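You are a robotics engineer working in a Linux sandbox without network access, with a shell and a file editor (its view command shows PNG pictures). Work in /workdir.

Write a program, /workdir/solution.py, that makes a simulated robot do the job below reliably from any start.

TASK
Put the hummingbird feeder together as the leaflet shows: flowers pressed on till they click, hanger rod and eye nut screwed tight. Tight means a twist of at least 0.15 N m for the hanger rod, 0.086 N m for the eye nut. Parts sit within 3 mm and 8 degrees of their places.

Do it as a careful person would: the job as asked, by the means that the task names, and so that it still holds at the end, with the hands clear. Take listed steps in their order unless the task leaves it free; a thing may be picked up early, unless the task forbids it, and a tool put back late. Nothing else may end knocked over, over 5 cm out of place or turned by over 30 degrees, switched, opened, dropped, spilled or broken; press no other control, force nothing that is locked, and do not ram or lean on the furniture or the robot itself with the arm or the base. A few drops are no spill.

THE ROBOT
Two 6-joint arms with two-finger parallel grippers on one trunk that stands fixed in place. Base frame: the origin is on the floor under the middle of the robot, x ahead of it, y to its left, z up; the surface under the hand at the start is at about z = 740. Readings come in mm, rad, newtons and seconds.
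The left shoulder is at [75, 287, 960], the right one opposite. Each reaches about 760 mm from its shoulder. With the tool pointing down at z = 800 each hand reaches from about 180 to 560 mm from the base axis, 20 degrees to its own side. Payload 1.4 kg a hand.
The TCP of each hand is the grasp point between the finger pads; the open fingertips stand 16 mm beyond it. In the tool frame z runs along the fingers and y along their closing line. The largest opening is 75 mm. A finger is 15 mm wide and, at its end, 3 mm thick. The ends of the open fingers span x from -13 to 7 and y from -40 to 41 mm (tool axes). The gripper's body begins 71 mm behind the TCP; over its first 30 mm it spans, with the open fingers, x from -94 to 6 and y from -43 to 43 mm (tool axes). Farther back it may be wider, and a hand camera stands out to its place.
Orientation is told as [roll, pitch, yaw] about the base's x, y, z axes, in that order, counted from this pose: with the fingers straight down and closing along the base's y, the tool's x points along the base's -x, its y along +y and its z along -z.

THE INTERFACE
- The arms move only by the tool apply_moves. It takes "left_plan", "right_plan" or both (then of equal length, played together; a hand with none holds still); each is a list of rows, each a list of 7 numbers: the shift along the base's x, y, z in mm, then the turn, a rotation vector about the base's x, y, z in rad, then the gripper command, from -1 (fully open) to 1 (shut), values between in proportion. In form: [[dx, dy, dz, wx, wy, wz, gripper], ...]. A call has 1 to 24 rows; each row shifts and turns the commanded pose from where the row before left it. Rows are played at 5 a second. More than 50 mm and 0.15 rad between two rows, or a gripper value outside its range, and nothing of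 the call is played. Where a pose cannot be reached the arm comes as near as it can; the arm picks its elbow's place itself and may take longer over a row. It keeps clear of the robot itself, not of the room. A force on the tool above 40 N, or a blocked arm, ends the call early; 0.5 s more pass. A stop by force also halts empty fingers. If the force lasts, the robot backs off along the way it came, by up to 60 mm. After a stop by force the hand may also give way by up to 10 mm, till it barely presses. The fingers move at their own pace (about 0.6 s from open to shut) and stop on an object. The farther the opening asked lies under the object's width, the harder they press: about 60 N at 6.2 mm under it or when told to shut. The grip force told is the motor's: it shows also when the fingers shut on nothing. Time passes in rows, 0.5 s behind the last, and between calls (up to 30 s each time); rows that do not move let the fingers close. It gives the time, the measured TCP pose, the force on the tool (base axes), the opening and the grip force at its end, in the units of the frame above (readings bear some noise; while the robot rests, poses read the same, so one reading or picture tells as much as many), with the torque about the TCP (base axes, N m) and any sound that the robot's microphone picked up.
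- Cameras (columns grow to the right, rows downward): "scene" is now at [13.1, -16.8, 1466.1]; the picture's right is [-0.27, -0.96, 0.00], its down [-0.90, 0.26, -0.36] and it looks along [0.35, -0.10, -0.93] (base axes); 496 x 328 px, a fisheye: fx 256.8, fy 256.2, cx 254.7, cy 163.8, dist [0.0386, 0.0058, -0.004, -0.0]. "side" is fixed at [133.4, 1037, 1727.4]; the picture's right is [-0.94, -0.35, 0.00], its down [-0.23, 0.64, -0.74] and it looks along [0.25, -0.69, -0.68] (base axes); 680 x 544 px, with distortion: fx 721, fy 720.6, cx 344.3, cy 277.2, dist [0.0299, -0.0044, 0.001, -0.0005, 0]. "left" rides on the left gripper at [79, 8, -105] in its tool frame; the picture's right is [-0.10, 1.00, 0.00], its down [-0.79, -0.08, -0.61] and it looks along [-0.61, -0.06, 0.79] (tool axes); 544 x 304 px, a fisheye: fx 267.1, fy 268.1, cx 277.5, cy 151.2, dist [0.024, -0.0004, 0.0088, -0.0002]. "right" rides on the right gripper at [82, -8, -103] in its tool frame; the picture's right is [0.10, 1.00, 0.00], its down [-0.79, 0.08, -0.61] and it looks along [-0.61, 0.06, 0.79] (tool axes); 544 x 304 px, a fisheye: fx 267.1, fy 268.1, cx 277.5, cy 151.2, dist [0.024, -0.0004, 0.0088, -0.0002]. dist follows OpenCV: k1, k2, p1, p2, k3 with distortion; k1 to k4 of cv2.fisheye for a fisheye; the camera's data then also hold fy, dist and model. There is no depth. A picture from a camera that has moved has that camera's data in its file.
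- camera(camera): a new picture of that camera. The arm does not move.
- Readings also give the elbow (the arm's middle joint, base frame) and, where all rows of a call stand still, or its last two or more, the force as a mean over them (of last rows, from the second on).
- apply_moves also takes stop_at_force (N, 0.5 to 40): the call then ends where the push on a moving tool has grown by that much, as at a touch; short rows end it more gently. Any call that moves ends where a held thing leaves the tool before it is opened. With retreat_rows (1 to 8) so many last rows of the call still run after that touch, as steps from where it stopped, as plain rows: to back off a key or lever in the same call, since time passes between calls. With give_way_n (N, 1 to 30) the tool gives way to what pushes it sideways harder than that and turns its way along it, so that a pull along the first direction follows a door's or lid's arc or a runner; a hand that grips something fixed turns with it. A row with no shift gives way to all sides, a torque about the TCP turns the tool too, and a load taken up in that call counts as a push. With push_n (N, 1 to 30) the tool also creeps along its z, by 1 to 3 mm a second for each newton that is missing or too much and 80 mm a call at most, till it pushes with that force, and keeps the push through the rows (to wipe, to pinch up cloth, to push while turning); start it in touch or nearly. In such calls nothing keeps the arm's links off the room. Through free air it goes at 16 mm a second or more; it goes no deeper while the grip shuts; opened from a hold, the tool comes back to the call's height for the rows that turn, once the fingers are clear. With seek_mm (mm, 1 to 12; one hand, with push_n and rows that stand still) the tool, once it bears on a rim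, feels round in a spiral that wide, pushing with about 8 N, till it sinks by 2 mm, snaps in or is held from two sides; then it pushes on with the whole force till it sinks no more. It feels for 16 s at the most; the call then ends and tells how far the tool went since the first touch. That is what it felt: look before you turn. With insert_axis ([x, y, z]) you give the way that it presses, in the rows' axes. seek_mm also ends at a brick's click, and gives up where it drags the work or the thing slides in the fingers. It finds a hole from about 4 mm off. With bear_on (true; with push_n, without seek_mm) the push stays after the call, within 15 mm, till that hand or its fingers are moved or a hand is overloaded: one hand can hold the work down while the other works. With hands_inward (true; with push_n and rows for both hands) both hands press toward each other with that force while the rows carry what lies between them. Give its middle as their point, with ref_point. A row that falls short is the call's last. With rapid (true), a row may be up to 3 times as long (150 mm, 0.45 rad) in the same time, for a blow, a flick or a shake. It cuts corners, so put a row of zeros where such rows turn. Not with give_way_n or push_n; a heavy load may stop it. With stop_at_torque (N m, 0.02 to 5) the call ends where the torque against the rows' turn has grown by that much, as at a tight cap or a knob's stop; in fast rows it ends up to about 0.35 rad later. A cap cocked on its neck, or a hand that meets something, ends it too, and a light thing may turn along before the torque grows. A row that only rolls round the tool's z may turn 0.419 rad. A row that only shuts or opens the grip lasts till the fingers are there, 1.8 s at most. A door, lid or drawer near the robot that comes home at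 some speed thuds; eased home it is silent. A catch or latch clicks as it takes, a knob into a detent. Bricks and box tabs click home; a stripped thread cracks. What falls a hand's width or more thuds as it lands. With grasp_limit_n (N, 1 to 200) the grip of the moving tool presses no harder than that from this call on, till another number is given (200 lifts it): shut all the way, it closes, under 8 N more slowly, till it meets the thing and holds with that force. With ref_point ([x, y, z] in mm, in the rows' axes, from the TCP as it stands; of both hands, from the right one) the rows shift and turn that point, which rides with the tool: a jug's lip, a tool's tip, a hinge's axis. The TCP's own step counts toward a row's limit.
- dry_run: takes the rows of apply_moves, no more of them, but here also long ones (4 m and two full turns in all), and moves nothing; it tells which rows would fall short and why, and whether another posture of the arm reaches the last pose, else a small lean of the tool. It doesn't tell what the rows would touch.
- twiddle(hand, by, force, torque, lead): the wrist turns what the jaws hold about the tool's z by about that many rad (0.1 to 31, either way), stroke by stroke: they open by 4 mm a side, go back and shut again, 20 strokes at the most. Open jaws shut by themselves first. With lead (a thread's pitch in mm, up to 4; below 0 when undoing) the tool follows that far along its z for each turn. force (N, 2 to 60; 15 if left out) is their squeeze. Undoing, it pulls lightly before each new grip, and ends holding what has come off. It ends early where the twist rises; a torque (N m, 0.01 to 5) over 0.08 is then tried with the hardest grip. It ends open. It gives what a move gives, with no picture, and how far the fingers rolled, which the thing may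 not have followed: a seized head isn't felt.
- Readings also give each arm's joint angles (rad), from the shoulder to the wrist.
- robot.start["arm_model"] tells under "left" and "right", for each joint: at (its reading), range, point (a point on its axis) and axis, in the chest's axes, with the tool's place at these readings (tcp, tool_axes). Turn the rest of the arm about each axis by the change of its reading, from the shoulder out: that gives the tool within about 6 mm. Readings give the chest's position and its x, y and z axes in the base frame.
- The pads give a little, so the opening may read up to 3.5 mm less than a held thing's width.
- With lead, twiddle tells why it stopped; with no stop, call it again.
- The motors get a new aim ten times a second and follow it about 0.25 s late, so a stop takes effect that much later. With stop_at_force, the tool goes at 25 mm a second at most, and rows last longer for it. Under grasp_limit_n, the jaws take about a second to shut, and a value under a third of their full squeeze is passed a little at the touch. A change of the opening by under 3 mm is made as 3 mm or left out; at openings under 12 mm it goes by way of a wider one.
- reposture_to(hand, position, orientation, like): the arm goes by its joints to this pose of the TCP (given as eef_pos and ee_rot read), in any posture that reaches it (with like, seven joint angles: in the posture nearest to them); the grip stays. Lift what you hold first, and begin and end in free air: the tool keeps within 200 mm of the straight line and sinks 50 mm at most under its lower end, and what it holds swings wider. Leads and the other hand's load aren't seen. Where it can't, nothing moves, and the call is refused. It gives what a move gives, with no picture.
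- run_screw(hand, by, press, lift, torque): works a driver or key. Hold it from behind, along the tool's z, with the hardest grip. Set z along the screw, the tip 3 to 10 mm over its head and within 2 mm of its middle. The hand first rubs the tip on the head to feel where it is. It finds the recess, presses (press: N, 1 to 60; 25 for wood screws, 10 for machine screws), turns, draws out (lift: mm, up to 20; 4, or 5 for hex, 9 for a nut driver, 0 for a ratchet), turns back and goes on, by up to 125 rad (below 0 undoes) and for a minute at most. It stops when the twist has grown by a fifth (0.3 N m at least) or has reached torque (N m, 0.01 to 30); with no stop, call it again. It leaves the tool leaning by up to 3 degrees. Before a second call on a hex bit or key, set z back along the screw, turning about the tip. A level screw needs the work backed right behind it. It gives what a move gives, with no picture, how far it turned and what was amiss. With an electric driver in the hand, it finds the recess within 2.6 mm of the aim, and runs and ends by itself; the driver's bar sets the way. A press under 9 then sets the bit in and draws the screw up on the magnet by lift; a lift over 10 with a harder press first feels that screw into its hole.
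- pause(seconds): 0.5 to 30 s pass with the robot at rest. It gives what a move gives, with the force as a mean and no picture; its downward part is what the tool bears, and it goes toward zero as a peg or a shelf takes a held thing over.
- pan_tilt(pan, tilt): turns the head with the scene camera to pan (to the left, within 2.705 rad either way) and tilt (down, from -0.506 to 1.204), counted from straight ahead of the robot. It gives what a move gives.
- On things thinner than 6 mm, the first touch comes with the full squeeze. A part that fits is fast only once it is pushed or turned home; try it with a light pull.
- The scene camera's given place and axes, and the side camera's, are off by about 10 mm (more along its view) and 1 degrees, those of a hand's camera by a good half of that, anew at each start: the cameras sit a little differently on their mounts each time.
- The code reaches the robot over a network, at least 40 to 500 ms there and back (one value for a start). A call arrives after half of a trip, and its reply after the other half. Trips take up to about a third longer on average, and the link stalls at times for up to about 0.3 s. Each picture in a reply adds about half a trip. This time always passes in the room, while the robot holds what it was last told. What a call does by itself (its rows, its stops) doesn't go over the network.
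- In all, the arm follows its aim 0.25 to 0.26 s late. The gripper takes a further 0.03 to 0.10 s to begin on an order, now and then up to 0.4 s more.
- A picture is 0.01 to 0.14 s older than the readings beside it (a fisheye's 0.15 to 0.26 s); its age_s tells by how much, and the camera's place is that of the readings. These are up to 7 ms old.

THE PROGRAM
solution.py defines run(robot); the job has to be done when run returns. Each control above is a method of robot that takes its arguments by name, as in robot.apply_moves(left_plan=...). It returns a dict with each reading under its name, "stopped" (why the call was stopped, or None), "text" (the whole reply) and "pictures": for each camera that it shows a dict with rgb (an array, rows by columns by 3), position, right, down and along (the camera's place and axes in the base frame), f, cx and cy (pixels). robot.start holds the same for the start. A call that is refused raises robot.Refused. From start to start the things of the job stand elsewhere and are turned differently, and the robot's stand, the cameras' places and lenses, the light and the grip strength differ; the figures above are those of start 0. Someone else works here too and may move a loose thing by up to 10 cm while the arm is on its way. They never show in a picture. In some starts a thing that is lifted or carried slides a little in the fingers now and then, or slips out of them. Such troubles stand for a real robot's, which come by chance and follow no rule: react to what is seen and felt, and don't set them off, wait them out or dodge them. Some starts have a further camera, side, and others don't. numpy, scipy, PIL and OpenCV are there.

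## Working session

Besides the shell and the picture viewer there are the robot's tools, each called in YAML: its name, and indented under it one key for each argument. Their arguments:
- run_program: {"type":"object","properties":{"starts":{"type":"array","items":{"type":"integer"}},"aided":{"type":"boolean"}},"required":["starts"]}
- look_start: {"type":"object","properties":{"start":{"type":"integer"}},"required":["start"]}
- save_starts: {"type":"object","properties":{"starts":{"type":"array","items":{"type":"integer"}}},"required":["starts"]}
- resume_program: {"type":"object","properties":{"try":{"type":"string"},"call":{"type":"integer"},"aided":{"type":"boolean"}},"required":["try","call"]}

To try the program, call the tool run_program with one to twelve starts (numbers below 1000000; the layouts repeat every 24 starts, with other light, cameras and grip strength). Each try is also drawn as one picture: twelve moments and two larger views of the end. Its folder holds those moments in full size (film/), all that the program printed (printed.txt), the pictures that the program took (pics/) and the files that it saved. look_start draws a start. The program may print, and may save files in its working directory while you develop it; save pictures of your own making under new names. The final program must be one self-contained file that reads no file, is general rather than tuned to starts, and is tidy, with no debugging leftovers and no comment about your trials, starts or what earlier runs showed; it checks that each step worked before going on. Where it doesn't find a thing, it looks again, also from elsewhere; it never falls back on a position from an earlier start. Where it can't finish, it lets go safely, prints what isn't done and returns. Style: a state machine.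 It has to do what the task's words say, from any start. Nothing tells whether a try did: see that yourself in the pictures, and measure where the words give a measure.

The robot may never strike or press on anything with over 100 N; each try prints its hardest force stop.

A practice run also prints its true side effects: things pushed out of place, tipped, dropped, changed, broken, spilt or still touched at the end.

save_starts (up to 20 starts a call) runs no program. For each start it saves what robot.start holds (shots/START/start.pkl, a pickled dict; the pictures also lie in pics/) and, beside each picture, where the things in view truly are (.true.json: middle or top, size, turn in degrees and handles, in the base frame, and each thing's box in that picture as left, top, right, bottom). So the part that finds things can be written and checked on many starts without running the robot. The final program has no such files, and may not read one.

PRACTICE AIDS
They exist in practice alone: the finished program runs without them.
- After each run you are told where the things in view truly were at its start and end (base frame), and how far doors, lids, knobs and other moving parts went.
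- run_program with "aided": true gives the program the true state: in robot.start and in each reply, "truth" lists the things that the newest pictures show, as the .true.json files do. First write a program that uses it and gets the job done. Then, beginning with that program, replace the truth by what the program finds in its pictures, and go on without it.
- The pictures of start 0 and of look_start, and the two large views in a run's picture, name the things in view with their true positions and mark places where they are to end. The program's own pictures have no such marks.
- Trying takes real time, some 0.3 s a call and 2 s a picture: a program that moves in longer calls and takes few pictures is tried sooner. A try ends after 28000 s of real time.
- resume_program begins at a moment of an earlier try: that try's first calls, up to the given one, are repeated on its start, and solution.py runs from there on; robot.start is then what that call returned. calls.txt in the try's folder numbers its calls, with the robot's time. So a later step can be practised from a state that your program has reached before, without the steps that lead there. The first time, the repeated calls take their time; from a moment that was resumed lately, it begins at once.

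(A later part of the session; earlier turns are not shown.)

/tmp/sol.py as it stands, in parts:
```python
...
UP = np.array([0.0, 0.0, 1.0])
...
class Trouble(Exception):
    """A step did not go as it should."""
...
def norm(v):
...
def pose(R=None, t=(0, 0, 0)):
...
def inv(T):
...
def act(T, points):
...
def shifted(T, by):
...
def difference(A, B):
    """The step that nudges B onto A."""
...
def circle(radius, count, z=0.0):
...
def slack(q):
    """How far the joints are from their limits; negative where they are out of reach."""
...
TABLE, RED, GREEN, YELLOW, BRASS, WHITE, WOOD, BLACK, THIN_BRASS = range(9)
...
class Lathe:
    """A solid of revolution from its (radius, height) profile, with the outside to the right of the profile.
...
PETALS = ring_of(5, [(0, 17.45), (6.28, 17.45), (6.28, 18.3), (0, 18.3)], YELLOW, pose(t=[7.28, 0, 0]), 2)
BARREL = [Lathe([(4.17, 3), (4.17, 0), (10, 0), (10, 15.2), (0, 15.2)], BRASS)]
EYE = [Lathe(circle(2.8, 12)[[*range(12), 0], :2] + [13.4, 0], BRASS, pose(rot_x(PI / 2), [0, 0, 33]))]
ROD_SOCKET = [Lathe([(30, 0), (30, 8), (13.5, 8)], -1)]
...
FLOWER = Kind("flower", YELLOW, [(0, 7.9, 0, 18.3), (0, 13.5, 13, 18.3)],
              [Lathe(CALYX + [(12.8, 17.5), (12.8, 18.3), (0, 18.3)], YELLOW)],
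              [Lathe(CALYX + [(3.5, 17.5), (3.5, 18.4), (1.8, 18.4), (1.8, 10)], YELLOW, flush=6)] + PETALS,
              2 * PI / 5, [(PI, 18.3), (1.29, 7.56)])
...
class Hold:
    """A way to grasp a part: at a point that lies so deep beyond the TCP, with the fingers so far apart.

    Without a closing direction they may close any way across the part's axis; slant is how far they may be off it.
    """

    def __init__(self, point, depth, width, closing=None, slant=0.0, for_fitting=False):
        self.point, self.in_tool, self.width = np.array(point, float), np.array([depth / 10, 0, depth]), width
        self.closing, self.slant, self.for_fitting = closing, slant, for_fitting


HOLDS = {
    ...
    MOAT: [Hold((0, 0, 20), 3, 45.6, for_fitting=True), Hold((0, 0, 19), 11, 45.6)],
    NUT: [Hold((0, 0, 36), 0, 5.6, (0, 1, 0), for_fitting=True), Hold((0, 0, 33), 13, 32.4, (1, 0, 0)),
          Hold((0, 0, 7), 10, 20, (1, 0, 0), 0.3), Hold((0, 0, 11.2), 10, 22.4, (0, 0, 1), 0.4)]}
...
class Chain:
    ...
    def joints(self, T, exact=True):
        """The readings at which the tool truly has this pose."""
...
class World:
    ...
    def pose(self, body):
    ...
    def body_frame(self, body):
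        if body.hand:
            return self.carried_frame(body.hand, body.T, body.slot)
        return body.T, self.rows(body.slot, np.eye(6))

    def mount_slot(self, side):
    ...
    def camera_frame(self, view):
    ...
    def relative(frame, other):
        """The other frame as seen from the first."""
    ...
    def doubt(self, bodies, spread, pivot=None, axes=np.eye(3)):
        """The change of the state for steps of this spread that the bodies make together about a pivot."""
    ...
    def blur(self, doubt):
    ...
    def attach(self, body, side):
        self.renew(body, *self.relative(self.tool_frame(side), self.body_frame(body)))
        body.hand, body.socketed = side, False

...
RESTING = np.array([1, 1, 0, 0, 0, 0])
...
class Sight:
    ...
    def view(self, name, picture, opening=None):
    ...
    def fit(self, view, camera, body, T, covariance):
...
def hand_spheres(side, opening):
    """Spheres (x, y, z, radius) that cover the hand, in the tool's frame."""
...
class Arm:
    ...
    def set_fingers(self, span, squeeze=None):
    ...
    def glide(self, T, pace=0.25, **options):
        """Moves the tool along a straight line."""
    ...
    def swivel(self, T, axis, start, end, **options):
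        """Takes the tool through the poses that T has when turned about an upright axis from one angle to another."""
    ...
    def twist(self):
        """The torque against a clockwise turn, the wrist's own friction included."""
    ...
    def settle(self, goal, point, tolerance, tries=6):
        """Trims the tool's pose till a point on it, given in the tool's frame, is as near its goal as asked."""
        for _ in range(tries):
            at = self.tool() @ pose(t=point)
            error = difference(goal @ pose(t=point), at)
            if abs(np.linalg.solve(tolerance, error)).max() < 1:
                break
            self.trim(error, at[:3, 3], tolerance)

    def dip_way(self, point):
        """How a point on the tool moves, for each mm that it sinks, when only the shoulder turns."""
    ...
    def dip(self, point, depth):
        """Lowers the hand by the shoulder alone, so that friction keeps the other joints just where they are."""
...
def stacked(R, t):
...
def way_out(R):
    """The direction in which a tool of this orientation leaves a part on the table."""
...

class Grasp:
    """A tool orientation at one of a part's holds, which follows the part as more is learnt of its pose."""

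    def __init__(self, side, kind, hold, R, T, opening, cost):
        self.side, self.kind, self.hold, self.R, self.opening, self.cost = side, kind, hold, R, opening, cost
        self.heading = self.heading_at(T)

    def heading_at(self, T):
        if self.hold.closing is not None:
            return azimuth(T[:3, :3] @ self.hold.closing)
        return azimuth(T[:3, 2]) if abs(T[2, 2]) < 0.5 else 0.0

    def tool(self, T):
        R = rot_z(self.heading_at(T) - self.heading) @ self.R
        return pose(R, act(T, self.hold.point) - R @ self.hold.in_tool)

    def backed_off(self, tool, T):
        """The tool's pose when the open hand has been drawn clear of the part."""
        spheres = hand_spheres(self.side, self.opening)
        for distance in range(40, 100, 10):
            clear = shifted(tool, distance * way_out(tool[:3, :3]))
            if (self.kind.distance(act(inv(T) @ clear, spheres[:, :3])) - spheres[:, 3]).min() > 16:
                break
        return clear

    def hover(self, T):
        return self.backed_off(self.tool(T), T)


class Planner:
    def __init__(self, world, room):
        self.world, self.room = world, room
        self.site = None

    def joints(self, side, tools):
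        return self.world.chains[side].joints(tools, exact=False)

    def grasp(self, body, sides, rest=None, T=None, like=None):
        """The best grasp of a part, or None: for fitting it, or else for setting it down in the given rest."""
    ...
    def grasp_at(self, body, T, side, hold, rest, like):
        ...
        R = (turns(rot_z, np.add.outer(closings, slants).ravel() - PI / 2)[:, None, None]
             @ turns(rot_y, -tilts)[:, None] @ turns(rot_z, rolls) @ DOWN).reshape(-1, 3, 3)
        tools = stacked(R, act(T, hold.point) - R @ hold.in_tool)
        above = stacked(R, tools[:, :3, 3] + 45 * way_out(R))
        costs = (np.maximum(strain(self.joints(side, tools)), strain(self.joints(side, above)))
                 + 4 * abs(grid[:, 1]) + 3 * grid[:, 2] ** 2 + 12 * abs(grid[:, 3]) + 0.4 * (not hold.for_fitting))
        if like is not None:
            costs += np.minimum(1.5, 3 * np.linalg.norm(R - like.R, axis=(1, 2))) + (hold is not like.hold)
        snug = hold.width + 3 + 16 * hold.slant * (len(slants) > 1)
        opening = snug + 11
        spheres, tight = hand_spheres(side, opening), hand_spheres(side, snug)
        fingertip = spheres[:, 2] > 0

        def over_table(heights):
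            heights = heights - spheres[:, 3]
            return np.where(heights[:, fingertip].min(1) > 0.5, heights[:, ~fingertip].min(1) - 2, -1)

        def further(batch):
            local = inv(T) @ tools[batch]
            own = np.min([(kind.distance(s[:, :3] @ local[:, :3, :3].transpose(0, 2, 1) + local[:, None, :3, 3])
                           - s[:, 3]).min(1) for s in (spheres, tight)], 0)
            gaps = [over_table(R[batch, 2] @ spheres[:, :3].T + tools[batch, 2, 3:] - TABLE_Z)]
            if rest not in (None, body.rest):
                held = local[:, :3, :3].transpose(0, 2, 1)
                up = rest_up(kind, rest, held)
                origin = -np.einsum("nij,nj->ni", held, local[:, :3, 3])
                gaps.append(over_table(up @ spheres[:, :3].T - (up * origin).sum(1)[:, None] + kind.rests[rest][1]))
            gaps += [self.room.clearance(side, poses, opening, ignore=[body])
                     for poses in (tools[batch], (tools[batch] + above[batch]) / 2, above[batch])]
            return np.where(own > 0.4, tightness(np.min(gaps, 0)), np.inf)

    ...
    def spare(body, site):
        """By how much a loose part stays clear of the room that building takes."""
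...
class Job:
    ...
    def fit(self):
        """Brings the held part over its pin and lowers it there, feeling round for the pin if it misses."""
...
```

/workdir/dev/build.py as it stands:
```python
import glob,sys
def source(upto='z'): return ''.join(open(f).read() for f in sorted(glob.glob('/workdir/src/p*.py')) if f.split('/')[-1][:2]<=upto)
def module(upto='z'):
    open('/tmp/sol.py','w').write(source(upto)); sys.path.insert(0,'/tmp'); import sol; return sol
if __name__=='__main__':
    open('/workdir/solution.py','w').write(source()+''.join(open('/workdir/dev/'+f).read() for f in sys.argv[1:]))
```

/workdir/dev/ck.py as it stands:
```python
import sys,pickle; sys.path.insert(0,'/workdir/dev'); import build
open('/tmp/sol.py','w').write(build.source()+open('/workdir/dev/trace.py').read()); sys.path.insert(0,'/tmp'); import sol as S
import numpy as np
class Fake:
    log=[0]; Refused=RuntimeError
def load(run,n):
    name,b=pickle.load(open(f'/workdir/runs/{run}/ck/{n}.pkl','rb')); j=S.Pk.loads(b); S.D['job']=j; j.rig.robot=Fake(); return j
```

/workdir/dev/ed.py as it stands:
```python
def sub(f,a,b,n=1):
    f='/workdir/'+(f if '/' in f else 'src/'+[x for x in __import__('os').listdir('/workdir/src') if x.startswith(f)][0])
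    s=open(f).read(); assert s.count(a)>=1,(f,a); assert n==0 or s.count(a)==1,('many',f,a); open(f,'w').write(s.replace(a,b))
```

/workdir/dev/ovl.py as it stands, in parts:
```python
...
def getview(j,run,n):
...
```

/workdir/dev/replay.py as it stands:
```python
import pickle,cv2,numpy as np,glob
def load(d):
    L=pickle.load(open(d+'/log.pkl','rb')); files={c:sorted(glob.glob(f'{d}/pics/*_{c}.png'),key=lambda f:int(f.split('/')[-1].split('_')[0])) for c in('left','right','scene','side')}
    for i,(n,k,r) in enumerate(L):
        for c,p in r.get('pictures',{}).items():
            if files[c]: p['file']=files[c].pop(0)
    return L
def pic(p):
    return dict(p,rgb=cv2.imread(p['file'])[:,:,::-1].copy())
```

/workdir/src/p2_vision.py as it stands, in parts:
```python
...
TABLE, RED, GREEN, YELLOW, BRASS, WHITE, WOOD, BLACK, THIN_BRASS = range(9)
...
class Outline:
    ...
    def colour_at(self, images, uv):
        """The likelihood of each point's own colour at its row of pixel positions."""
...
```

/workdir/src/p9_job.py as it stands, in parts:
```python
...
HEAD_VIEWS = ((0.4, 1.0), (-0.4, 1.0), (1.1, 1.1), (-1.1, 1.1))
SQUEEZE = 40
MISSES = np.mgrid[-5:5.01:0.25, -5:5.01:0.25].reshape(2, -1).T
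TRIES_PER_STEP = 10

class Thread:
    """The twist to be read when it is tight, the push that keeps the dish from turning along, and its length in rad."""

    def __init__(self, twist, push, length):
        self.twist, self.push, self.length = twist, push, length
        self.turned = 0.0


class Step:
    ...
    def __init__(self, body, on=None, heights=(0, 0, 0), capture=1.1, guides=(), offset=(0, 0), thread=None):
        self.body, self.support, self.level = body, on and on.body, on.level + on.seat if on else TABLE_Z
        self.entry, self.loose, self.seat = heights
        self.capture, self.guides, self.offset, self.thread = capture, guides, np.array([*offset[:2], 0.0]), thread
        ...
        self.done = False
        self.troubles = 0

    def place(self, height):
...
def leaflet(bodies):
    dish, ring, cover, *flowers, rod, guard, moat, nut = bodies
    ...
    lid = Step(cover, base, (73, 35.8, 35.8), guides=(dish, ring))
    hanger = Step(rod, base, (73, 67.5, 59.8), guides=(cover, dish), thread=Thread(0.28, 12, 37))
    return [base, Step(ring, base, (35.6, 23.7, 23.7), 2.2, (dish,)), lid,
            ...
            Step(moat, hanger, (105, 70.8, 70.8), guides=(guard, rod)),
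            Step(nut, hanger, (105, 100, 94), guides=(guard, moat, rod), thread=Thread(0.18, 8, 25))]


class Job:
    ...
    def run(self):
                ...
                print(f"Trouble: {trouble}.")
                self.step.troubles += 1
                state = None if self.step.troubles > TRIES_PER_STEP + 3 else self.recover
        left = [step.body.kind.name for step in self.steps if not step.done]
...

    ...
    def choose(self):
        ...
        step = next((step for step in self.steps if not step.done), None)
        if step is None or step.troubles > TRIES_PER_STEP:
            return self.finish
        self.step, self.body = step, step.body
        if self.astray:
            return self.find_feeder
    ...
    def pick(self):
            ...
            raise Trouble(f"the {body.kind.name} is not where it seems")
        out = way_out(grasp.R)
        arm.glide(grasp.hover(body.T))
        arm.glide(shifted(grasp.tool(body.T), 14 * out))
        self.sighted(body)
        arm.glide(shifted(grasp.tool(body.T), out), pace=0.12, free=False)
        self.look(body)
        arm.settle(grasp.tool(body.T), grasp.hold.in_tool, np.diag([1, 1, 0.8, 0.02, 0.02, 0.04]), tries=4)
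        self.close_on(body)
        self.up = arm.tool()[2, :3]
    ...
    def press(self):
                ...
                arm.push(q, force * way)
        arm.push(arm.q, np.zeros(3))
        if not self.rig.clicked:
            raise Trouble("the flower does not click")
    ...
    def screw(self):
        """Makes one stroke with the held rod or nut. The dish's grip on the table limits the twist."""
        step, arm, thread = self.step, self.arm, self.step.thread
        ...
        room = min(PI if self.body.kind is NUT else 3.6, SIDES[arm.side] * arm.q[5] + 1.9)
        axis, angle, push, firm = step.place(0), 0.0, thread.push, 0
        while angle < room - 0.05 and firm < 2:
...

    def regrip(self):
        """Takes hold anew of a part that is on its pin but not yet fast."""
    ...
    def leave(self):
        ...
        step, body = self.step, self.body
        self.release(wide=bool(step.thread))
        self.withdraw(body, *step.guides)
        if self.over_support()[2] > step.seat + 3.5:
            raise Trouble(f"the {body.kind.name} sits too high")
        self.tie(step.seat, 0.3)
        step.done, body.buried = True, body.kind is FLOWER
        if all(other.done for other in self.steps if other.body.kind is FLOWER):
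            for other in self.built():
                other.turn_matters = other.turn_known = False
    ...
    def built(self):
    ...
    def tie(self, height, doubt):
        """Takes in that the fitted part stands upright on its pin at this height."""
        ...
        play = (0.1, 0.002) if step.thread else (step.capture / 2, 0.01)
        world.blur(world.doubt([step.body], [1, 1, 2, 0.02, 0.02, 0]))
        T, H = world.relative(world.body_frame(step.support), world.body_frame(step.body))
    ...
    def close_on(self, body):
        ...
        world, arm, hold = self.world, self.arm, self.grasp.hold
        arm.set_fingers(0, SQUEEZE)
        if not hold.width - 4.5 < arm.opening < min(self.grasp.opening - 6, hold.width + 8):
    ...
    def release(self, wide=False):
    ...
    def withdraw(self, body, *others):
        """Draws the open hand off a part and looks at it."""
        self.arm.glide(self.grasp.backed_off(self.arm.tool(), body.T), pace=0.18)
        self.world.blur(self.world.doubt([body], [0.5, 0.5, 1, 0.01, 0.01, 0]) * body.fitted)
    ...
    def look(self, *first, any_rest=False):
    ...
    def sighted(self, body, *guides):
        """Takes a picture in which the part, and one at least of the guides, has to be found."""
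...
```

```bash
cd /workdir; cat > /tmp/e.py <<'E'
import sys; sys.path.insert(0,'/workdir/dev')
from ed import sub
sub('p3','BARREL = [Lathe([(4.17, 3), (4.17, 0), (10, 0), (10, 15.2), (0, 15.2)], BRASS)]','BARREL = [Lathe([(4.17, 3), (4.17, 0), (9.85, 0), (9.85, 15.4), (4.6, 19), (0, 19)], BRASS)]')
sub('p3','circle(2.8, 12)[[*range(12), 0], :2] + [13.4, 0]','circle(2.7, 12)[[*range(12), 0], :2] + [13.5, 0]')
sub('p3','''    Without a closing direction they may close any way across the part's axis; slant is how far they may be off it.
    """

    def __init__(self, point, depth, width, closing=None, slant=0.0, for_fitting=False):
        self.point, self.in_tool, self.width = np.array(point, float), np.array([depth / 10, 0, depth]), width
        self.closing, self.slant, self.for_fitting = closing, slant, for_fitting
''','''    Without a closing direction they may close any way across the part's axis; slant is how far they may be off it.
    A low hold lies so near the table that it is taken with the fingers' corners resting there.
    """

    def __init__(self, point, depth, width, closing=None, slant=0.0, for_fitting=False, low=False):
        self.point, self.in_tool = np.array(point, float), np.array([3.9 if low else depth / 10, 0, depth])
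        self.width, self.closing, self.slant, self.for_fitting, self.low = width, closing, slant, for_fitting, low
''')
sub('p3','Hold((0, 0, 33), 13, 32.4, (1, 0, 0))','Hold((0, 0, 33), 12.7, 32.4, (1, 0, 0), low=True)')
sub('p4','body.hand, body.socketed = side, False','body.hand, body.lost, body.socketed = side, False, False')
sub('p7','''        for _ in range(tries):
            at = self.tool() @ pose(t=point)
            error = difference(goal @ pose(t=point), at)
            if abs(np.linalg.solve(tolerance, error)).max() < 1:
''','''        for allowed in [1] * tries + [2] * 4:
            at = self.tool() @ pose(t=point)
            error = difference(goal @ pose(t=point), at)
            if abs(np.linalg.solve(tolerance, error)).max() < allowed:
''')
# planner
sub('p8','''class Grasp:
''','''def hand_gaps(kind, T, tools, spheres):
    """How far the hand's spheres stay off a part at pose T, for each of a stack of tool poses."""
    local = inv(T) @ tools
    return (kind.distance(spheres[:, :3] @ local[:, :3, :3].transpose(0, 2, 1) + local[:, None, :3, 3]) - spheres[:, 3]).min(1)


def backed_off(kind, T, tools, spheres):
    """A stack of tool poses, each drawn back till the open hand is clear of the part."""
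    R = tools[:, :3, :3]
    tools = stacked(R, tools[:, :3, 3] + 40 * way_out(R))
    for _ in range(5):
        tools[:, :3, 3] += 10 * way_out(R) * (hand_gaps(kind, T, tools, spheres) < 16)[:, None]
    return tools


class Grasp:
''')
sub('p8','''    def backed_off(self, tool, T):
        """The tool's pose when the open hand has been drawn clear of the part."""
        spheres = hand_spheres(self.side, self.opening)
        for distance in range(40, 100, 10):
            clear = shifted(tool, distance * way_out(tool[:3, :3]))
            if (self.kind.distance(act(inv(T) @ clear, spheres[:, :3])) - spheres[:, 3]).min() > 16:
                break
        return clear

    def hover(self, T):
        return self.backed_off(self.tool(T), T)
''','''    def hover(self, T, tool=None):
        tool = self.tool(T) if tool is None else tool
        return backed_off(self.kind, T, tool[None], hand_spheres(self.side, self.opening))[0]
''')
sub('p8','''        self.site = None

''','''        self.site = None
        self.failed = []

''')
sub('p8','''        snug = hold''','''        for failed in self.failed:
            if failed.hold is hold and failed.side == side:
                costs += 1.5 * np.exp(-((R - failed.R) ** 2).sum((1, 2)) / 0.2)
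        snug = hold''')
sub('p8','''            return np.where(heights[:, fingertip].min(1) > 0.5, heights''','''            return np.where(heights[:, fingertip].min(1) > (0 if hold.low else 2), heights''')
sub('p8','''            local = inv(T) @ tools[batch]
            own = np.min([(kind.distance(s[:, :3] @ local[:, :3, :3].transpose(0, 2, 1) + local[:, None, :3, 3])
                           - s[:, 3]).min(1) for s in (spheres, tight)], 0)
            gaps =''','''            own = np.minimum(hand_gaps(kind, T, tools[batch], spheres), hand_gaps(kind, T, tools[batch], tight))
            reached = slack(self.joints(side, backed_off(kind, T, tools[batch], spheres))) > 0
            gaps =''')
sub('p8','''                held = local[:, :3, :3].transpose(0, 2, 1)
''','''                local = inv(T) @ tools[batch]
                held = local[:, :3, :3].transpose(0, 2, 1)
''')
sub('p8','np.where(own > 0.4, tightness','np.where((own > 0.4) & reached, tightness')
# job
sub('p9','TRIES_PER_STEP = 10','TRIES_PER_STEP = 24')
sub('p9','''    """The twist to be read when it is tight, the push that keeps the dish from turning along, and its length in rad."""

    def __init__(self, twist, push, length):
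        self.twist, self.push, self.length = twist, push, length
        self.turned = 0.0
''','''    """A thread of a length in rad, with the twists that have been read while screwing it.

    The twist to be read when it is tight allows for the wrist's friction. It is had only if the hand pushes down
    hard enough, since nothing but the table holds the dish.
    """

    def __init__(self, length, twist, push):
        self.length, self.twist, self.tight_push = length, twist, push
        self.turned, self.strokes, self.twists = 0.0, 0, []

    def seated(self):
        return max(self.twists[-3:], default=0) > 0.16

    def tight(self):
        return sum(twist >= self.twist for twist in self.twists[-6:]) >= 2

    def push(self):
        slipping = sum(0.16 < twist < self.twist for twist in self.twists[-12:])
        return min(self.tight_push + 1.5 * slipping, 28) if self.seated() else 10
''')
sub('p9','Thread(0.28, 12, 37)','Thread(37, 0.28, 19)')
sub('p9','Thread(0.18, 8, 25)','Thread(37, 0.21, 12)')
sub('p9','        self.troubles = 0\n','        self.tries = 0\n')
sub('p9','''                self.step.troubles += 1
                state = None if self.step.troubles > TRIES_PER_STEP + 3 else self.recover''','''                self.step.tries += 1
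                state = None if self.step.tries > TRIES_PER_STEP + 6 else self.recover''')
sub('p9','''        if step is None or step.troubles > TRIES_PER_STEP:
            return self.finish
        self.step, self.body = step, step.body
''','''        if step is None or step.tries > TRIES_PER_STEP:
            return self.finish
        self.step, self.body, self.grasp = step, step.body, None
        step.tries += 1
''')
sub('p9','''        out = way_out(grasp.R)
        arm.glide(grasp.hover(body.T))
        arm.glide(shifted(grasp.tool(body.T), 14 * out))
        self.sighted(body)
        arm.glide(shifted(grasp.tool(body.T), out), pace=0.12, free=False)
        self.look(body)
        arm.settle(grasp.tool(body.T), grasp.hold.in_tool, np.diag([1, 1, 0.8, 0.02, 0.02, 0.04]), tries=4)
''','''        out, hold = way_out(grasp.R), grasp.hold
        arm.glide(grasp.hover(body.T))
        arm.glide(shifted(grasp.tool(body.T), 14 * out))
        self.sighted(body)
        short = -5 * arm.dip_way(hold.in_tool)[0] * hold.low
        arm.glide(shifted(grasp.tool(body.T), short + out), pace=0.12, free=False)
        self.look(body)
        arm.settle(shifted(grasp.tool(body.T), short), hold.in_tool, np.diag([1, 1, 0.8, 0.02, 0.02, 0.04]), tries=4)
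        if hold.low:
            arm.dip(hold.in_tool, 11)
''')
sub('p9','''        """Makes one stroke with the held rod or nut. The dish's grip on the table limits the twist."""''','''        """Makes one stroke with the held rod or nut, in short strides once it is on its seat."""''')
a=open('/workdir/src/p9_job.py').read(); i=a.index("        axis, angle, push, firm = "); k=a.index("    def regrip")
a=a[:i]+'''        axis, angle = step.place(0), 0.0
        while angle < room - 0.05 and not thread.tight():
            stride = min(0.12 if thread.seated() else room / 4, room - angle)
            arm.swivel(start, axis, -angle, -angle - stride, force=-thread.push() * UP)
            angle += stride
            thread.twists.append(arm.twist())
        thread.turned += angle
        thread.strokes += 1
        arm.push(arm.q, np.zeros(3))
        self.world.blur(self.world.doubt(self.built(), (6 if thread.seated() else 0.7) * RESTING))
        self.release(wide=True)
        self.tie(np.interp(thread.turned, [0, thread.length], [step.loose, step.seat]), 2)
        if thread.strokes > thread.length and not thread.tight():
            raise Trouble(f"the {self.body.kind.name} does not get tight")
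        return self.leave if thread.tight() else self.regrip

'''+a[k:]
open('/workdir/src/p9_job.py','w').write(a)
sub('p9','''        self.release(wide=bool(step.thread))
        self.withdraw(body, *step.guides)
''','''        if body.hand:
            self.release()
        self.withdraw(body, *step.guides)
''')
sub('p9','''        step.done, body.buried = True, body.kind is FLOWER
''','''        step.done, body.buried = True, body.kind is FLOWER
        self.planner.failed.clear()
''')
sub('p9','''        arm.push(arm.q, np.zeros(3))
        if body and arm.opening''','''        self.planner.failed += filter(None, [self.grasp])
        self.step.thread and self.step.thread.twists.clear()
        arm.push(arm.q, np.zeros(3))
        if body and arm.opening''')
sub('p9','world.blur(world.doubt([step.body], [1, 1, 2, 0.02, 0.02, 0]))','world.blur(world.doubt([step.body], [1, 1, 8, 0.05, 0.05, 0], act(step.body.T, self.grasp.hold.point)))')
sub('p9','arm.set_fingers(0, SQUEEZE)','arm.set_fingers(0, HARDEST if body.fitted and self.step.thread else SQUEEZE)')
sub('p9','SQUEEZE = 40\n','SQUEEZE, HARDEST = 40, 200\n')
sub('p9','self.arm.glide(self.grasp.backed_off(self.arm.tool(), body.T), pace=0.18)','self.arm.glide(self.grasp.hover(body.T, self.arm.tool()), pace=0.18)')
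E
python /tmp/e.py; cat > dev/t_nut.py <<'E'
import sys; sys.path.insert(0,'/workdir/dev')
from ck import *
import time
for run,n in (('018_start8',587),('018_start8',607),('018_start1',564),('018_start2',547),('018_start5',589),('018_start7',562)):
    try: j=load(run,n)
    except Exception as e: print(run,e); continue
    j.planner.failed=[]
    b=j.world.bodies[11]; t=time.time()
    for rest in (0,1):
        g=j.planner.grasp(b,S.SIDES,rest)
        print(run,n,b.T[:3,3].round(),b.T[:3,2].round(2),rest,g and (g.side,g.hold.point,g.R[:,2].round(2),round(g.cost,2)),'%.1fs'%(time.time()-t))
E
python dev/t_nut.py; ls runs/018_start{1,2,5,7}/ck | sort -n | awk '$1>535 && $1<612' | tr '\n' ' '
```

```text
018_start8 587 [ 524. -102.  753.] [-0.7 -0.7 -0.2] 0 ('right', array([ 0.,  0., 33.]), array([ 0.6,  0.5, -0.6]), np.float64(3.46)) 0.1s
018_start8 587 [ 524. -102.  753.] [-0.7 -0.7 -0.2] 1 ('right', array([ 0.,  0., 33.]), array([ 0.,  0., -1.]), np.float64(0.44)) 0.2s
018_start8 607 [ 532. -111.  753.] [-0.9 -0.3 -0.2] 0 ('right', array([ 0.,  0., 33.]), array([ 0.7,  0.3, -0.6]), np.float64(3.71)) 0.1s
018_start8 607 [ 532. -111.  753.] [-0.9 -0.3 -0.2] 1 ('right', array([ 0.,  0., 33.]), array([ 0.1,  0. , -1. ]), np.float64(0.41)) 0.2s
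018_start1 564 [630. 281. 753.] [ 0.9 -0.3 -0.2] 0 None 0.0s
018_start1 564 [630. 281. 753.] [ 0.9 -0.3 -0.2] 1 ('left', array([0., 0., 7.]), array([ 0.4, -0.1, -0.9]), np.float64(1.05)) 0.1s
018_start2 547 [676. 206. 753.] [-0.7 -0.7 -0.2] 0 ('left', array([ 0.,  0., 33.]), array([ 0.6,  0.5, -0.6]), np.float64(3.99)) 0.0s
018_start2 547 [676. 206. 753.] [-0.7 -0.7 -0.2] 1 ('left', array([ 0.,  0., 33.]), array([ 0.5,  0.5, -0.8]), np.float64(2.37)) 0.1s
018_start5 589 [668. 427. 753.] [ 1.  -0.1 -0.2] 0 None 0.0s
018_start5 589 [668. 427. 753.] [ 1.  -0.1 -0.2] 1 ('left', array([0., 0., 7.]), array([ 0.6, -0.1, -0.8]), np.float64(1.52)) 0.1s
018_start7 562 [607. 112. 753.] [-0.9 -0.5 -0.2] 0 ('right', array([ 0.,  0., 33.]), array([ 0.7,  0.4, -0.6]), np.float64(3.61)) 0.1s
018_start7 562 [607. 112. 753.] [-0.9 -0.5 -0.2] 1 ('left', array([ 0.,  0., 33.]), array([ 0.4,  0.2, -0.9]), np.float64(1.27)) 0.2s
535.pkl 535.pkl 538.pkl 541.pkl 544.pkl 544.pkl 547.pkl 548.pkl 556.pkl 558.pkl 559.pkl 561.pkl 562.pkl 564.pkl 564.pkl 565.pkl 573.pkl 575.pkl 576.pkl 580.pkl 583.pkl 585.pkl 586.pkl 587.pkl 589.pkl 594.pkl 597.pkl 601.pkl 603.pkl 604.pkl 607.pkl 608.pkl 611.pkl 611.pkl 
```

```bash
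cd /workdir; for s in 1 2 5 7 8; do echo == $s; awk '$1<600' runs/018_start$s/trace.txt | grep -n "moat\|TROUBLE" | grep -v "guar:" | cut -c1-170 | head -16; done
```

```text
== 1
313: 511 PICK moat t=1146 left rest 0 hold [ 0.  0. 20.] lean 0.80 cant 0.00 cost 1.9
314: 515   look left 0.0s moat:0.79/113/2.5 +1   
315: 518   look left 0.0s moat:0.57/113/4.6 +1   
317: 520   look left 0.1s moat:0.46/114/4.3 +1   
321: 527   look left 0.0s moat:0.59/78/1.3 +1  inhand [19.  -0.1 17.4] [-754.6    1.8 -656.1] 
322: 527 SET_DOWN moat t=1177
324: 530   look left 0.0s moat:0.74/77/1.2 +2  inhand [19.2  0.  15. ] [-728.    -6.8 -685.5] 
328: 535   look left 0.1s moat:0.65/112/0.8 +3   
329: 535 PICK moat t=1196 left rest None hold [ 0.  0. 20.] lean 0.00 cant 0.00 cost 0.0
330: 538   look left 0.1s moat:0.81/114/1.0 +3   
331: 541   look left 0.1s moat:0.83/113/0.7 +3   
333: 543   look left 0.1s moat:0.80/113/0.3 +3   
337: 548   look left 0.1s moat:0.78/68/0.4 +3  inhand [-0.1  0.  22.5] [    5.3    -0.  -1000. ] 
338: 548 FIT moat t=1221
344: 561 LEAVE moat t=1250
== 2
318: 519 PICK moat t=1009 right rest None hold [ 0.  0. 20.] lean 0.00 cant 0.00 cost 0.0
319: 525   look right 0.0s moat:0.90/113/0.3 +1   
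320: 528   look right 0.0s moat:0.89/113/0.5 +1   
322: 530   look right 0.0s moat:0.86/113/0.3 +1   
326: 535   look right 0.0s moat:0.59/70/1.4 +1  inhand [-1.3 -0.2 24.9] [ -32.3   13.1 -999.4] 
327: 535 FIT moat t=1036
333: 544 LEAVE moat t=1056
== 5
331: 541 PICK moat t=1063 right rest 0 hold [ 0.  0. 20.] lean 0.40 cant 0.00 cost 0.5
332: 546   look right 0.0s moat:0.58/113/1.0 +1   
333: 549   look right 0.2s moat:0.30/113/0.7 +1   
335: 551   look right 0.1s moat:0.35/112/3.3X +0 lost moat  
339: 556   look right 0.1s moat:0.21/80/4.3X +0 lost moat inhand [ 8.6  0.1 21.6] [-397.9   -5.3 -917.4] 
340: 556 TROUBLE Trouble('the ant moat is not to be seen where it should be')
341: 556 RECOVER moat t=1090
343: 558 SET_DOWN moat t=1094
345: 560   look right 0.1s moat:0.22/93/2.8X +0 lost moat inhand [ 8.6  0.1 21.6] [-397.9   -5.3 -917.4] 
349: 565   look right 0.0s moat:0.64/112/0.4 +1   
350: 565 PICK moat t=1107 right rest None hold [ 0.  0. 20.] lean 0.00 cant 0.00 cost 0.0
351: 567   look right 0.0s moat:0.88/113/0.9 +1   
352: 570   look right 0.0s moat:0.89/113/0.5 +1   
354: 572   look right 0.0s moat:0.85/114/0.7 +1   
358: 576   look right 0.0s moat:0.79/69/0.3 +1  inhand [ 1.9 -0.1 23.1] [   -5.1     7.  -1000. ] 
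359: 576 FIT moat t=1124
== 7
320: 530 PICK moat t=975 right rest None hold [ 0.  0. 20.] lean 0.00 cant 0.00 cost 0.0
321: 535   look right 0.0s moat:0.86/113/0.5 +1   
322: 538   look right 0.0s moat:0.81/113/0.2 +1   
324: 540   look right 0.0s moat:0.83/114/0.5 +1   
328: 544   look right 0.0s moat:0.85/67/0.2 +1  inhand [ 1.1 -0.  23. ] [   -8.3     1.  -1000. ] 
329: 544 FIT moat t=1001
340: 559 LEAVE moat t=1027
== 8
28:  45 TROUBLE Trouble('the feeder is not to be seen where it should be')
329: 531 PICK moat t=1054 right rest None hold [ 0.  0. 20.] lean 0.00 cant 0.00 cost 0.0
330: 537   look right 0.1s moat:0.90/113/0.7 +3   
331: 540   look right 0.0s moat:0.87/114/0.6 +1   
333: 542   look right 0.0s moat:0.85/113/0.5 +1   
337: 546   look right 0.1s moat:0.82/65/0.3 +2  inhand [ 0.4 -0.2 23.3] [    4.3     8.1 -1000. ] 
338: 546 FIT moat t=1085
344: 561 LEAVE moat t=1112
```

```bash
cd /workdir; rm -f /tmp/m.png; python dev/ovl.py /tmp/m.png 75 3 018_start5:556:10 018_start1:527:10 018_start2:535:10
```

```text
(no output)
```

View /tmp/m.png

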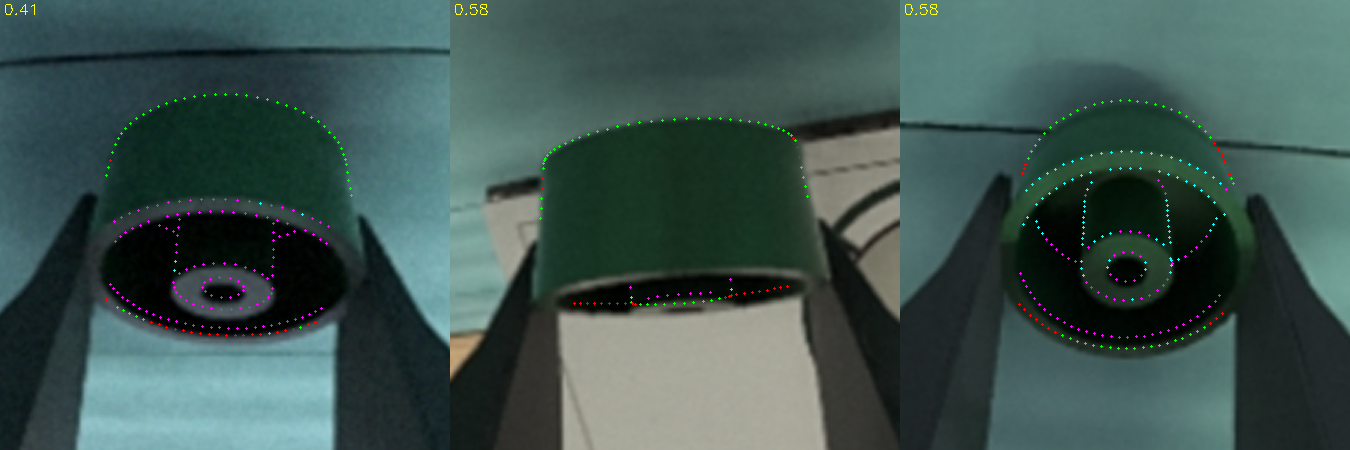

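```bash
cd /workdir; cat > /tmp/e.py <<'E'
import sys; sys.path.insert(0,'/workdir/dev')
from ed import sub
sub('p2','''    own = line.colour_at(view.colour, probes)
''','''    own = line.colour_at(view.colour, probes) + SHADED * sample(view.colour[BLACK], probes) * (line.inner != BLACK)[:, None]
''')
sub('p2','''

def sample(''','''SHADED = 0.5      # how far a black pixel may be taken for a part's own colour in shade


def sample(''')
E
python /tmp/e.py; sed -i 's/^    \[\[0.26, 0.33, -0.25\], \[0.12, 0.14, 0.4\]\]\])SHADED/    [[0.26, 0.33, -0.25], [0.12, 0.14, 0.4]]])\nSHADED/' src/p2_vision.py; sed -n 8,16p src/p2_vision.py; cat > dev/t_sc.py <<'E'
import sys,glob,os; sys.path.insert(0,'/workdir/dev')
from ovl import *
import replay,functools,collections
replay.load=functools.lru_cache(replay.load)
R=collections.defaultdict(list)
for run in ('018_start1','018_start2','018_start5','018_start7','018_start8'):
    for n in sorted(int(os.path.basename(f)[:-4]) for f in glob.glob(f'/workdir/runs/{run}/ck/*.pkl')):
        if n>640: continue
        j=load(run,n); b=j.held()
        if not b or b.fitted: continue
        v=getview(j,run,n); cam=j.world.camera_frame(v); T,H=j.world.relative(cam,j.world.body_frame(b)); o=[];st=[]
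        for S.SHADED in (0,0.5):
            f=j.sight.fit(v,cam[0],b,T,np.diag([1.]*3+[3e-4]*3)); o.append(f.score); st.append(f.step)
        R[b.kind.name].append(o+[S.norm((st[0]-st[1])[:3])])
for k,v in R.items():
    v=np.array(v); print(k,len(v),'mean',v.mean(0).round(2).tolist(),'min',v.min(0).round(2).tolist(),'maxshift %.2f'%v[:,2].max())
E
python dev/t_sc.py
```

```text
    [[0.0, 0.0, -0.05], [0.12, 0.07, 0.35]], [[1.5, 0.0, -1.1], [0.4, 0.17, 0.5]],
    [[-0.1, 0.33, -0.65], [0.2, 0.11, 0.45]], [[0.62, 1.15, 0.0], [0.15, 0.35, 0.4]],
    [[0.68, 1.0, -0.5], [0.22, 0.35, 0.55]], [[0.45, 0.0, 0.2], [0.11, 0.08, 0.3]],
    [[0.75, 0.35, -0.25], [0.12, 0.1, 0.35]], [[0.38, 0.0, -1.15], [0.16, 0.12, 0.4]],
    [[0.26, 0.33, -0.25], [0.12, 0.14, 0.4]]])
SHADED = 0.5      # how far a black pixel may be taken for a part's own colour in shade


def sample(image, uv):
cover 8 mean [0.84, 0.85, 0.01] min [0.6, 0.64, 0.0] maxshift 0.02
dish 4 mean [0.86, 0.86, 0.01] min [0.81, 0.8, 0.0] maxshift 0.02
perch ring 8 mean [0.91, 0.91, 0.01] min [0.87, 0.87, 0.0] maxshift 0.01
flower 30 mean [0.79, 0.8, 0.03] min [0.64, 0.64, 0.01] maxshift 0.11
hanger rod 10 mean [0.78, 0.78, 0.14] min [0.69, 0.67, 0.02] maxshift 0.79
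rain guard 6 mean [0.94, 0.97, 0.05] min [0.89, 0.92, 0.01] maxshift 0.13
ant moat 8 mean [0.65, 0.76, 0.77] min [0.41, 0.58, 0.0] maxshift 3.17
eye nut 16 mean [0.81, 0.81, 0.04] min [0.73, 0.71, 0.0] maxshift 0.15
```

```bash
cd /workdir; python - <<'E'
import sys; sys.path.insert(0,'/workdir/dev')
from ed import sub
sub('p2','''SHADED = 0.5      # how far a black pixel may be taken for a part's own colour in shade
''','')
sub('p2','''    own = line.colour_at(view.colour, probes) + SHADED * sample(view.colour[BLACK], probes) * (line.inner != BLACK)[:, None]
''','''    shaded_green = 0.5 * sample(view.colour[BLACK], probes) * (line.inner == GREEN)[:, None]
    own = line.colour_at(view.colour, probes) + shaded_green
''')
E
sed -n 14,36p runs/018_start8/trace.txt | cut -c1-190; rm -f /tmp/m.png; python dev/mont.py /tmp/m.png 1 1.2 0 runs/018_start8/pics/045_*.png
```

```text
  29   look left 0.1s  +4   
  31   look left 0.1s  +7   
  31   site [317.2  42.3]
  31 PICK ring t=55 left rest None hold [35.3 85.3 15.4] lean 0.00 cant 0.00 cost 0.0
  33   look left 0.1s ring:0.86/236/1.9 +3   
  36   look left 0.1s ring:0.84/220/0.9 +3   
  37   glide [ 2.3  0.5 -0.9]  [-1.3, -0.4, 1.5]
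  38   look left 0.1s ring:0.83/197/0.7 +3   
  40   settled [-0.7  0.1 -0.4  2.2  6.   5.2] 
  41   fingers 0.0 5.8 41.1 
  42   glide [ 0.5 -0.1  2. ]  [0.8, -0.3, -2.2]
  43   look left 0.1s ring:0.91/189/1.3 +3  inhand [ -6.9 -92.3  22.2] [   -1.8     0.3 -1000. ] 
  43 FIT ring t=74
  45   look left 0.2s ring:0.91/189/0.2 dish:0.10/84/1.1X +2  inhand [ -6.7 -92.3  22.4] [   -2.3    -0.2 -1000. ] rel 0.17 1.67 h 85.56 tilt 0 -1
  45 TROUBLE Trouble('the feeder is not to be seen where it should be')
  45 RECOVER ring t=79
  47   glide [ 0.2 -0.  -0.3] rel 0.38 1.74 h 96.00 tilt -1 -1 [0.1, 1.1, -2.5]
  47 SET_DOWN ring t=83
  47   berth [410 280] [  0.   0. -10.]
  49   look left 0.1s ring:0.92/189/0.2 +3  inhand [ -6.7 -92.3  22.4] [   -2.    -1. -1000.] 
  50   settled [-0.6 -0.6 -0.6 -5.3  5.9  0.6] 
  51   glide [-0.   0.2 -2.5]  [-1.1, -0.5, 2.6]
  52   fingers 21.3 21.8 0.1 [ WARN:0@0.008] global loadsave.cpp:275 findDecoder imread_('runs/018_start8/pics/045_*.png'): can't open/read file: check file path/integrity
Traceback (most recent call last):
  File "/workdir/dev/mont.py", line 11, in <module>
    im=cv2.resize(im,None,fx=sc,fy=sc,interpolation=cv2.INTER_CUBIC)
cv2.error: OpenCV(4.12.0) /io/opencv/modules/imgproc/src/resize.cpp:4208: error: (-215:Assertion failed) !ssize.empty() in function 'resize'
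```

View /tmp/m.png

```text
The path /tmp/m.png does not exist. Please provide a valid path.
```

```bash
cd /workdir; rm -f /tmp/m.png; python dev/ovl.py /tmp/m.png 150 2 018_start8:45:0 018_start8:45:1; sed -n 36,60p runs/018_start8/trace.txt | cut -c1-190 | grep -i "dish\|FIT"
```

```text
  69 FIT ring t=119
  72   look left 0.1s ring:0.90/184/0.1 dish:0.79/87/1.0 +5  inhand [ -6.2 -92.4  21.9] [    5.      1.3 -1000. ] rel -1.23 -0.95 h 87.94 tilt -2 1
  75   look left 0.1s ring:0.87/181/0.1 dish:0.70/79/0.4 +2  inhand [ -6.2 -92.4  21.9] [    4.7     1.2 -1000. ] rel -0.82 -1.19 h 42.64 tilt -1 0
  83   look left 0.1s ring:0.81/206/1.2 dish:0.79/80/0.9 +2   rel 0.76 -0.17 h 24.69 tilt -0 2
```

View /tmp/m.png

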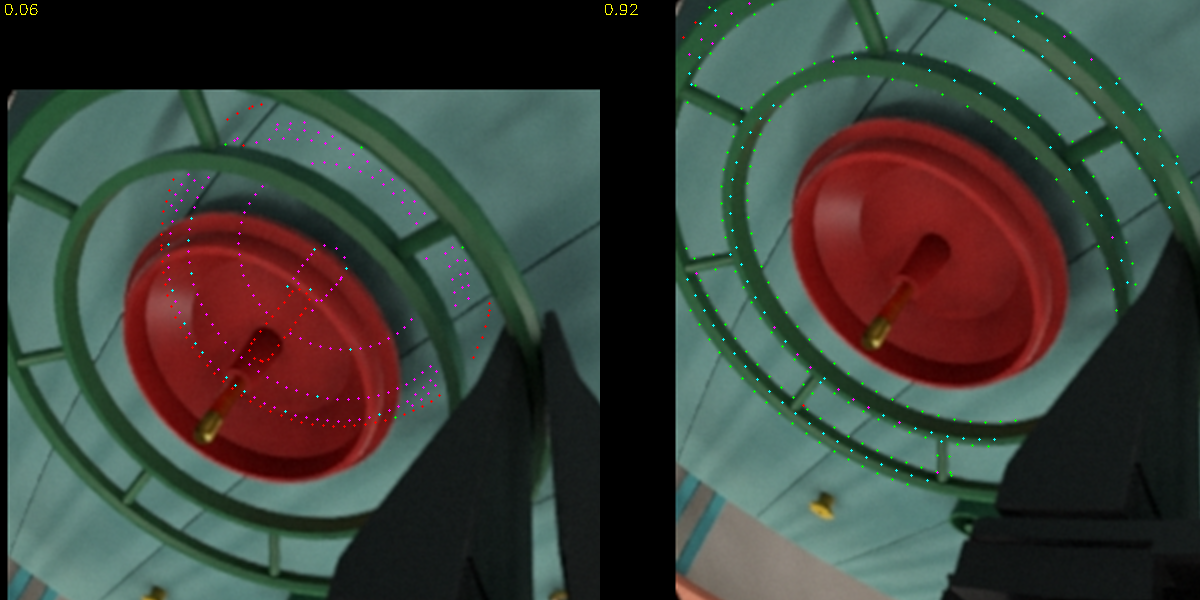

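```bash
cd /workdir; cat > /tmp/e.py <<'E'
import sys; sys.path.insert(0,'/workdir/dev')
from ed import sub
sub('p9','''            if body is not self.dish and planner.spare(body, planner.site) < 0:''','''            if body is not self.dish and not body.fitted and planner.spare(body, planner.site) < 0:''')
sub('p9','''        """Looks from the head for what has been built so far."""''','''        """Looks from the head for what has been built so far; room has to be made round it anew."""''')
sub('p9','''                    self.astray = False
                    return self.choose
''','''                    self.astray = self.steps[0].done = False
                    self.dish.fitted = len(self.built()) > 1
                    self.planner.site = self.dish.T[:2, 3].copy() if self.dish.fitted else None
                    return self.choose
''')
sub('p9','''            self.rest = body.rest if self.rest is None else self.rest
''','''            self.rest = body.rest
''')
E
python /tmp/e.py; python dev/build.py trace.py; python -c "import solution"
```

```text
(no output)
```

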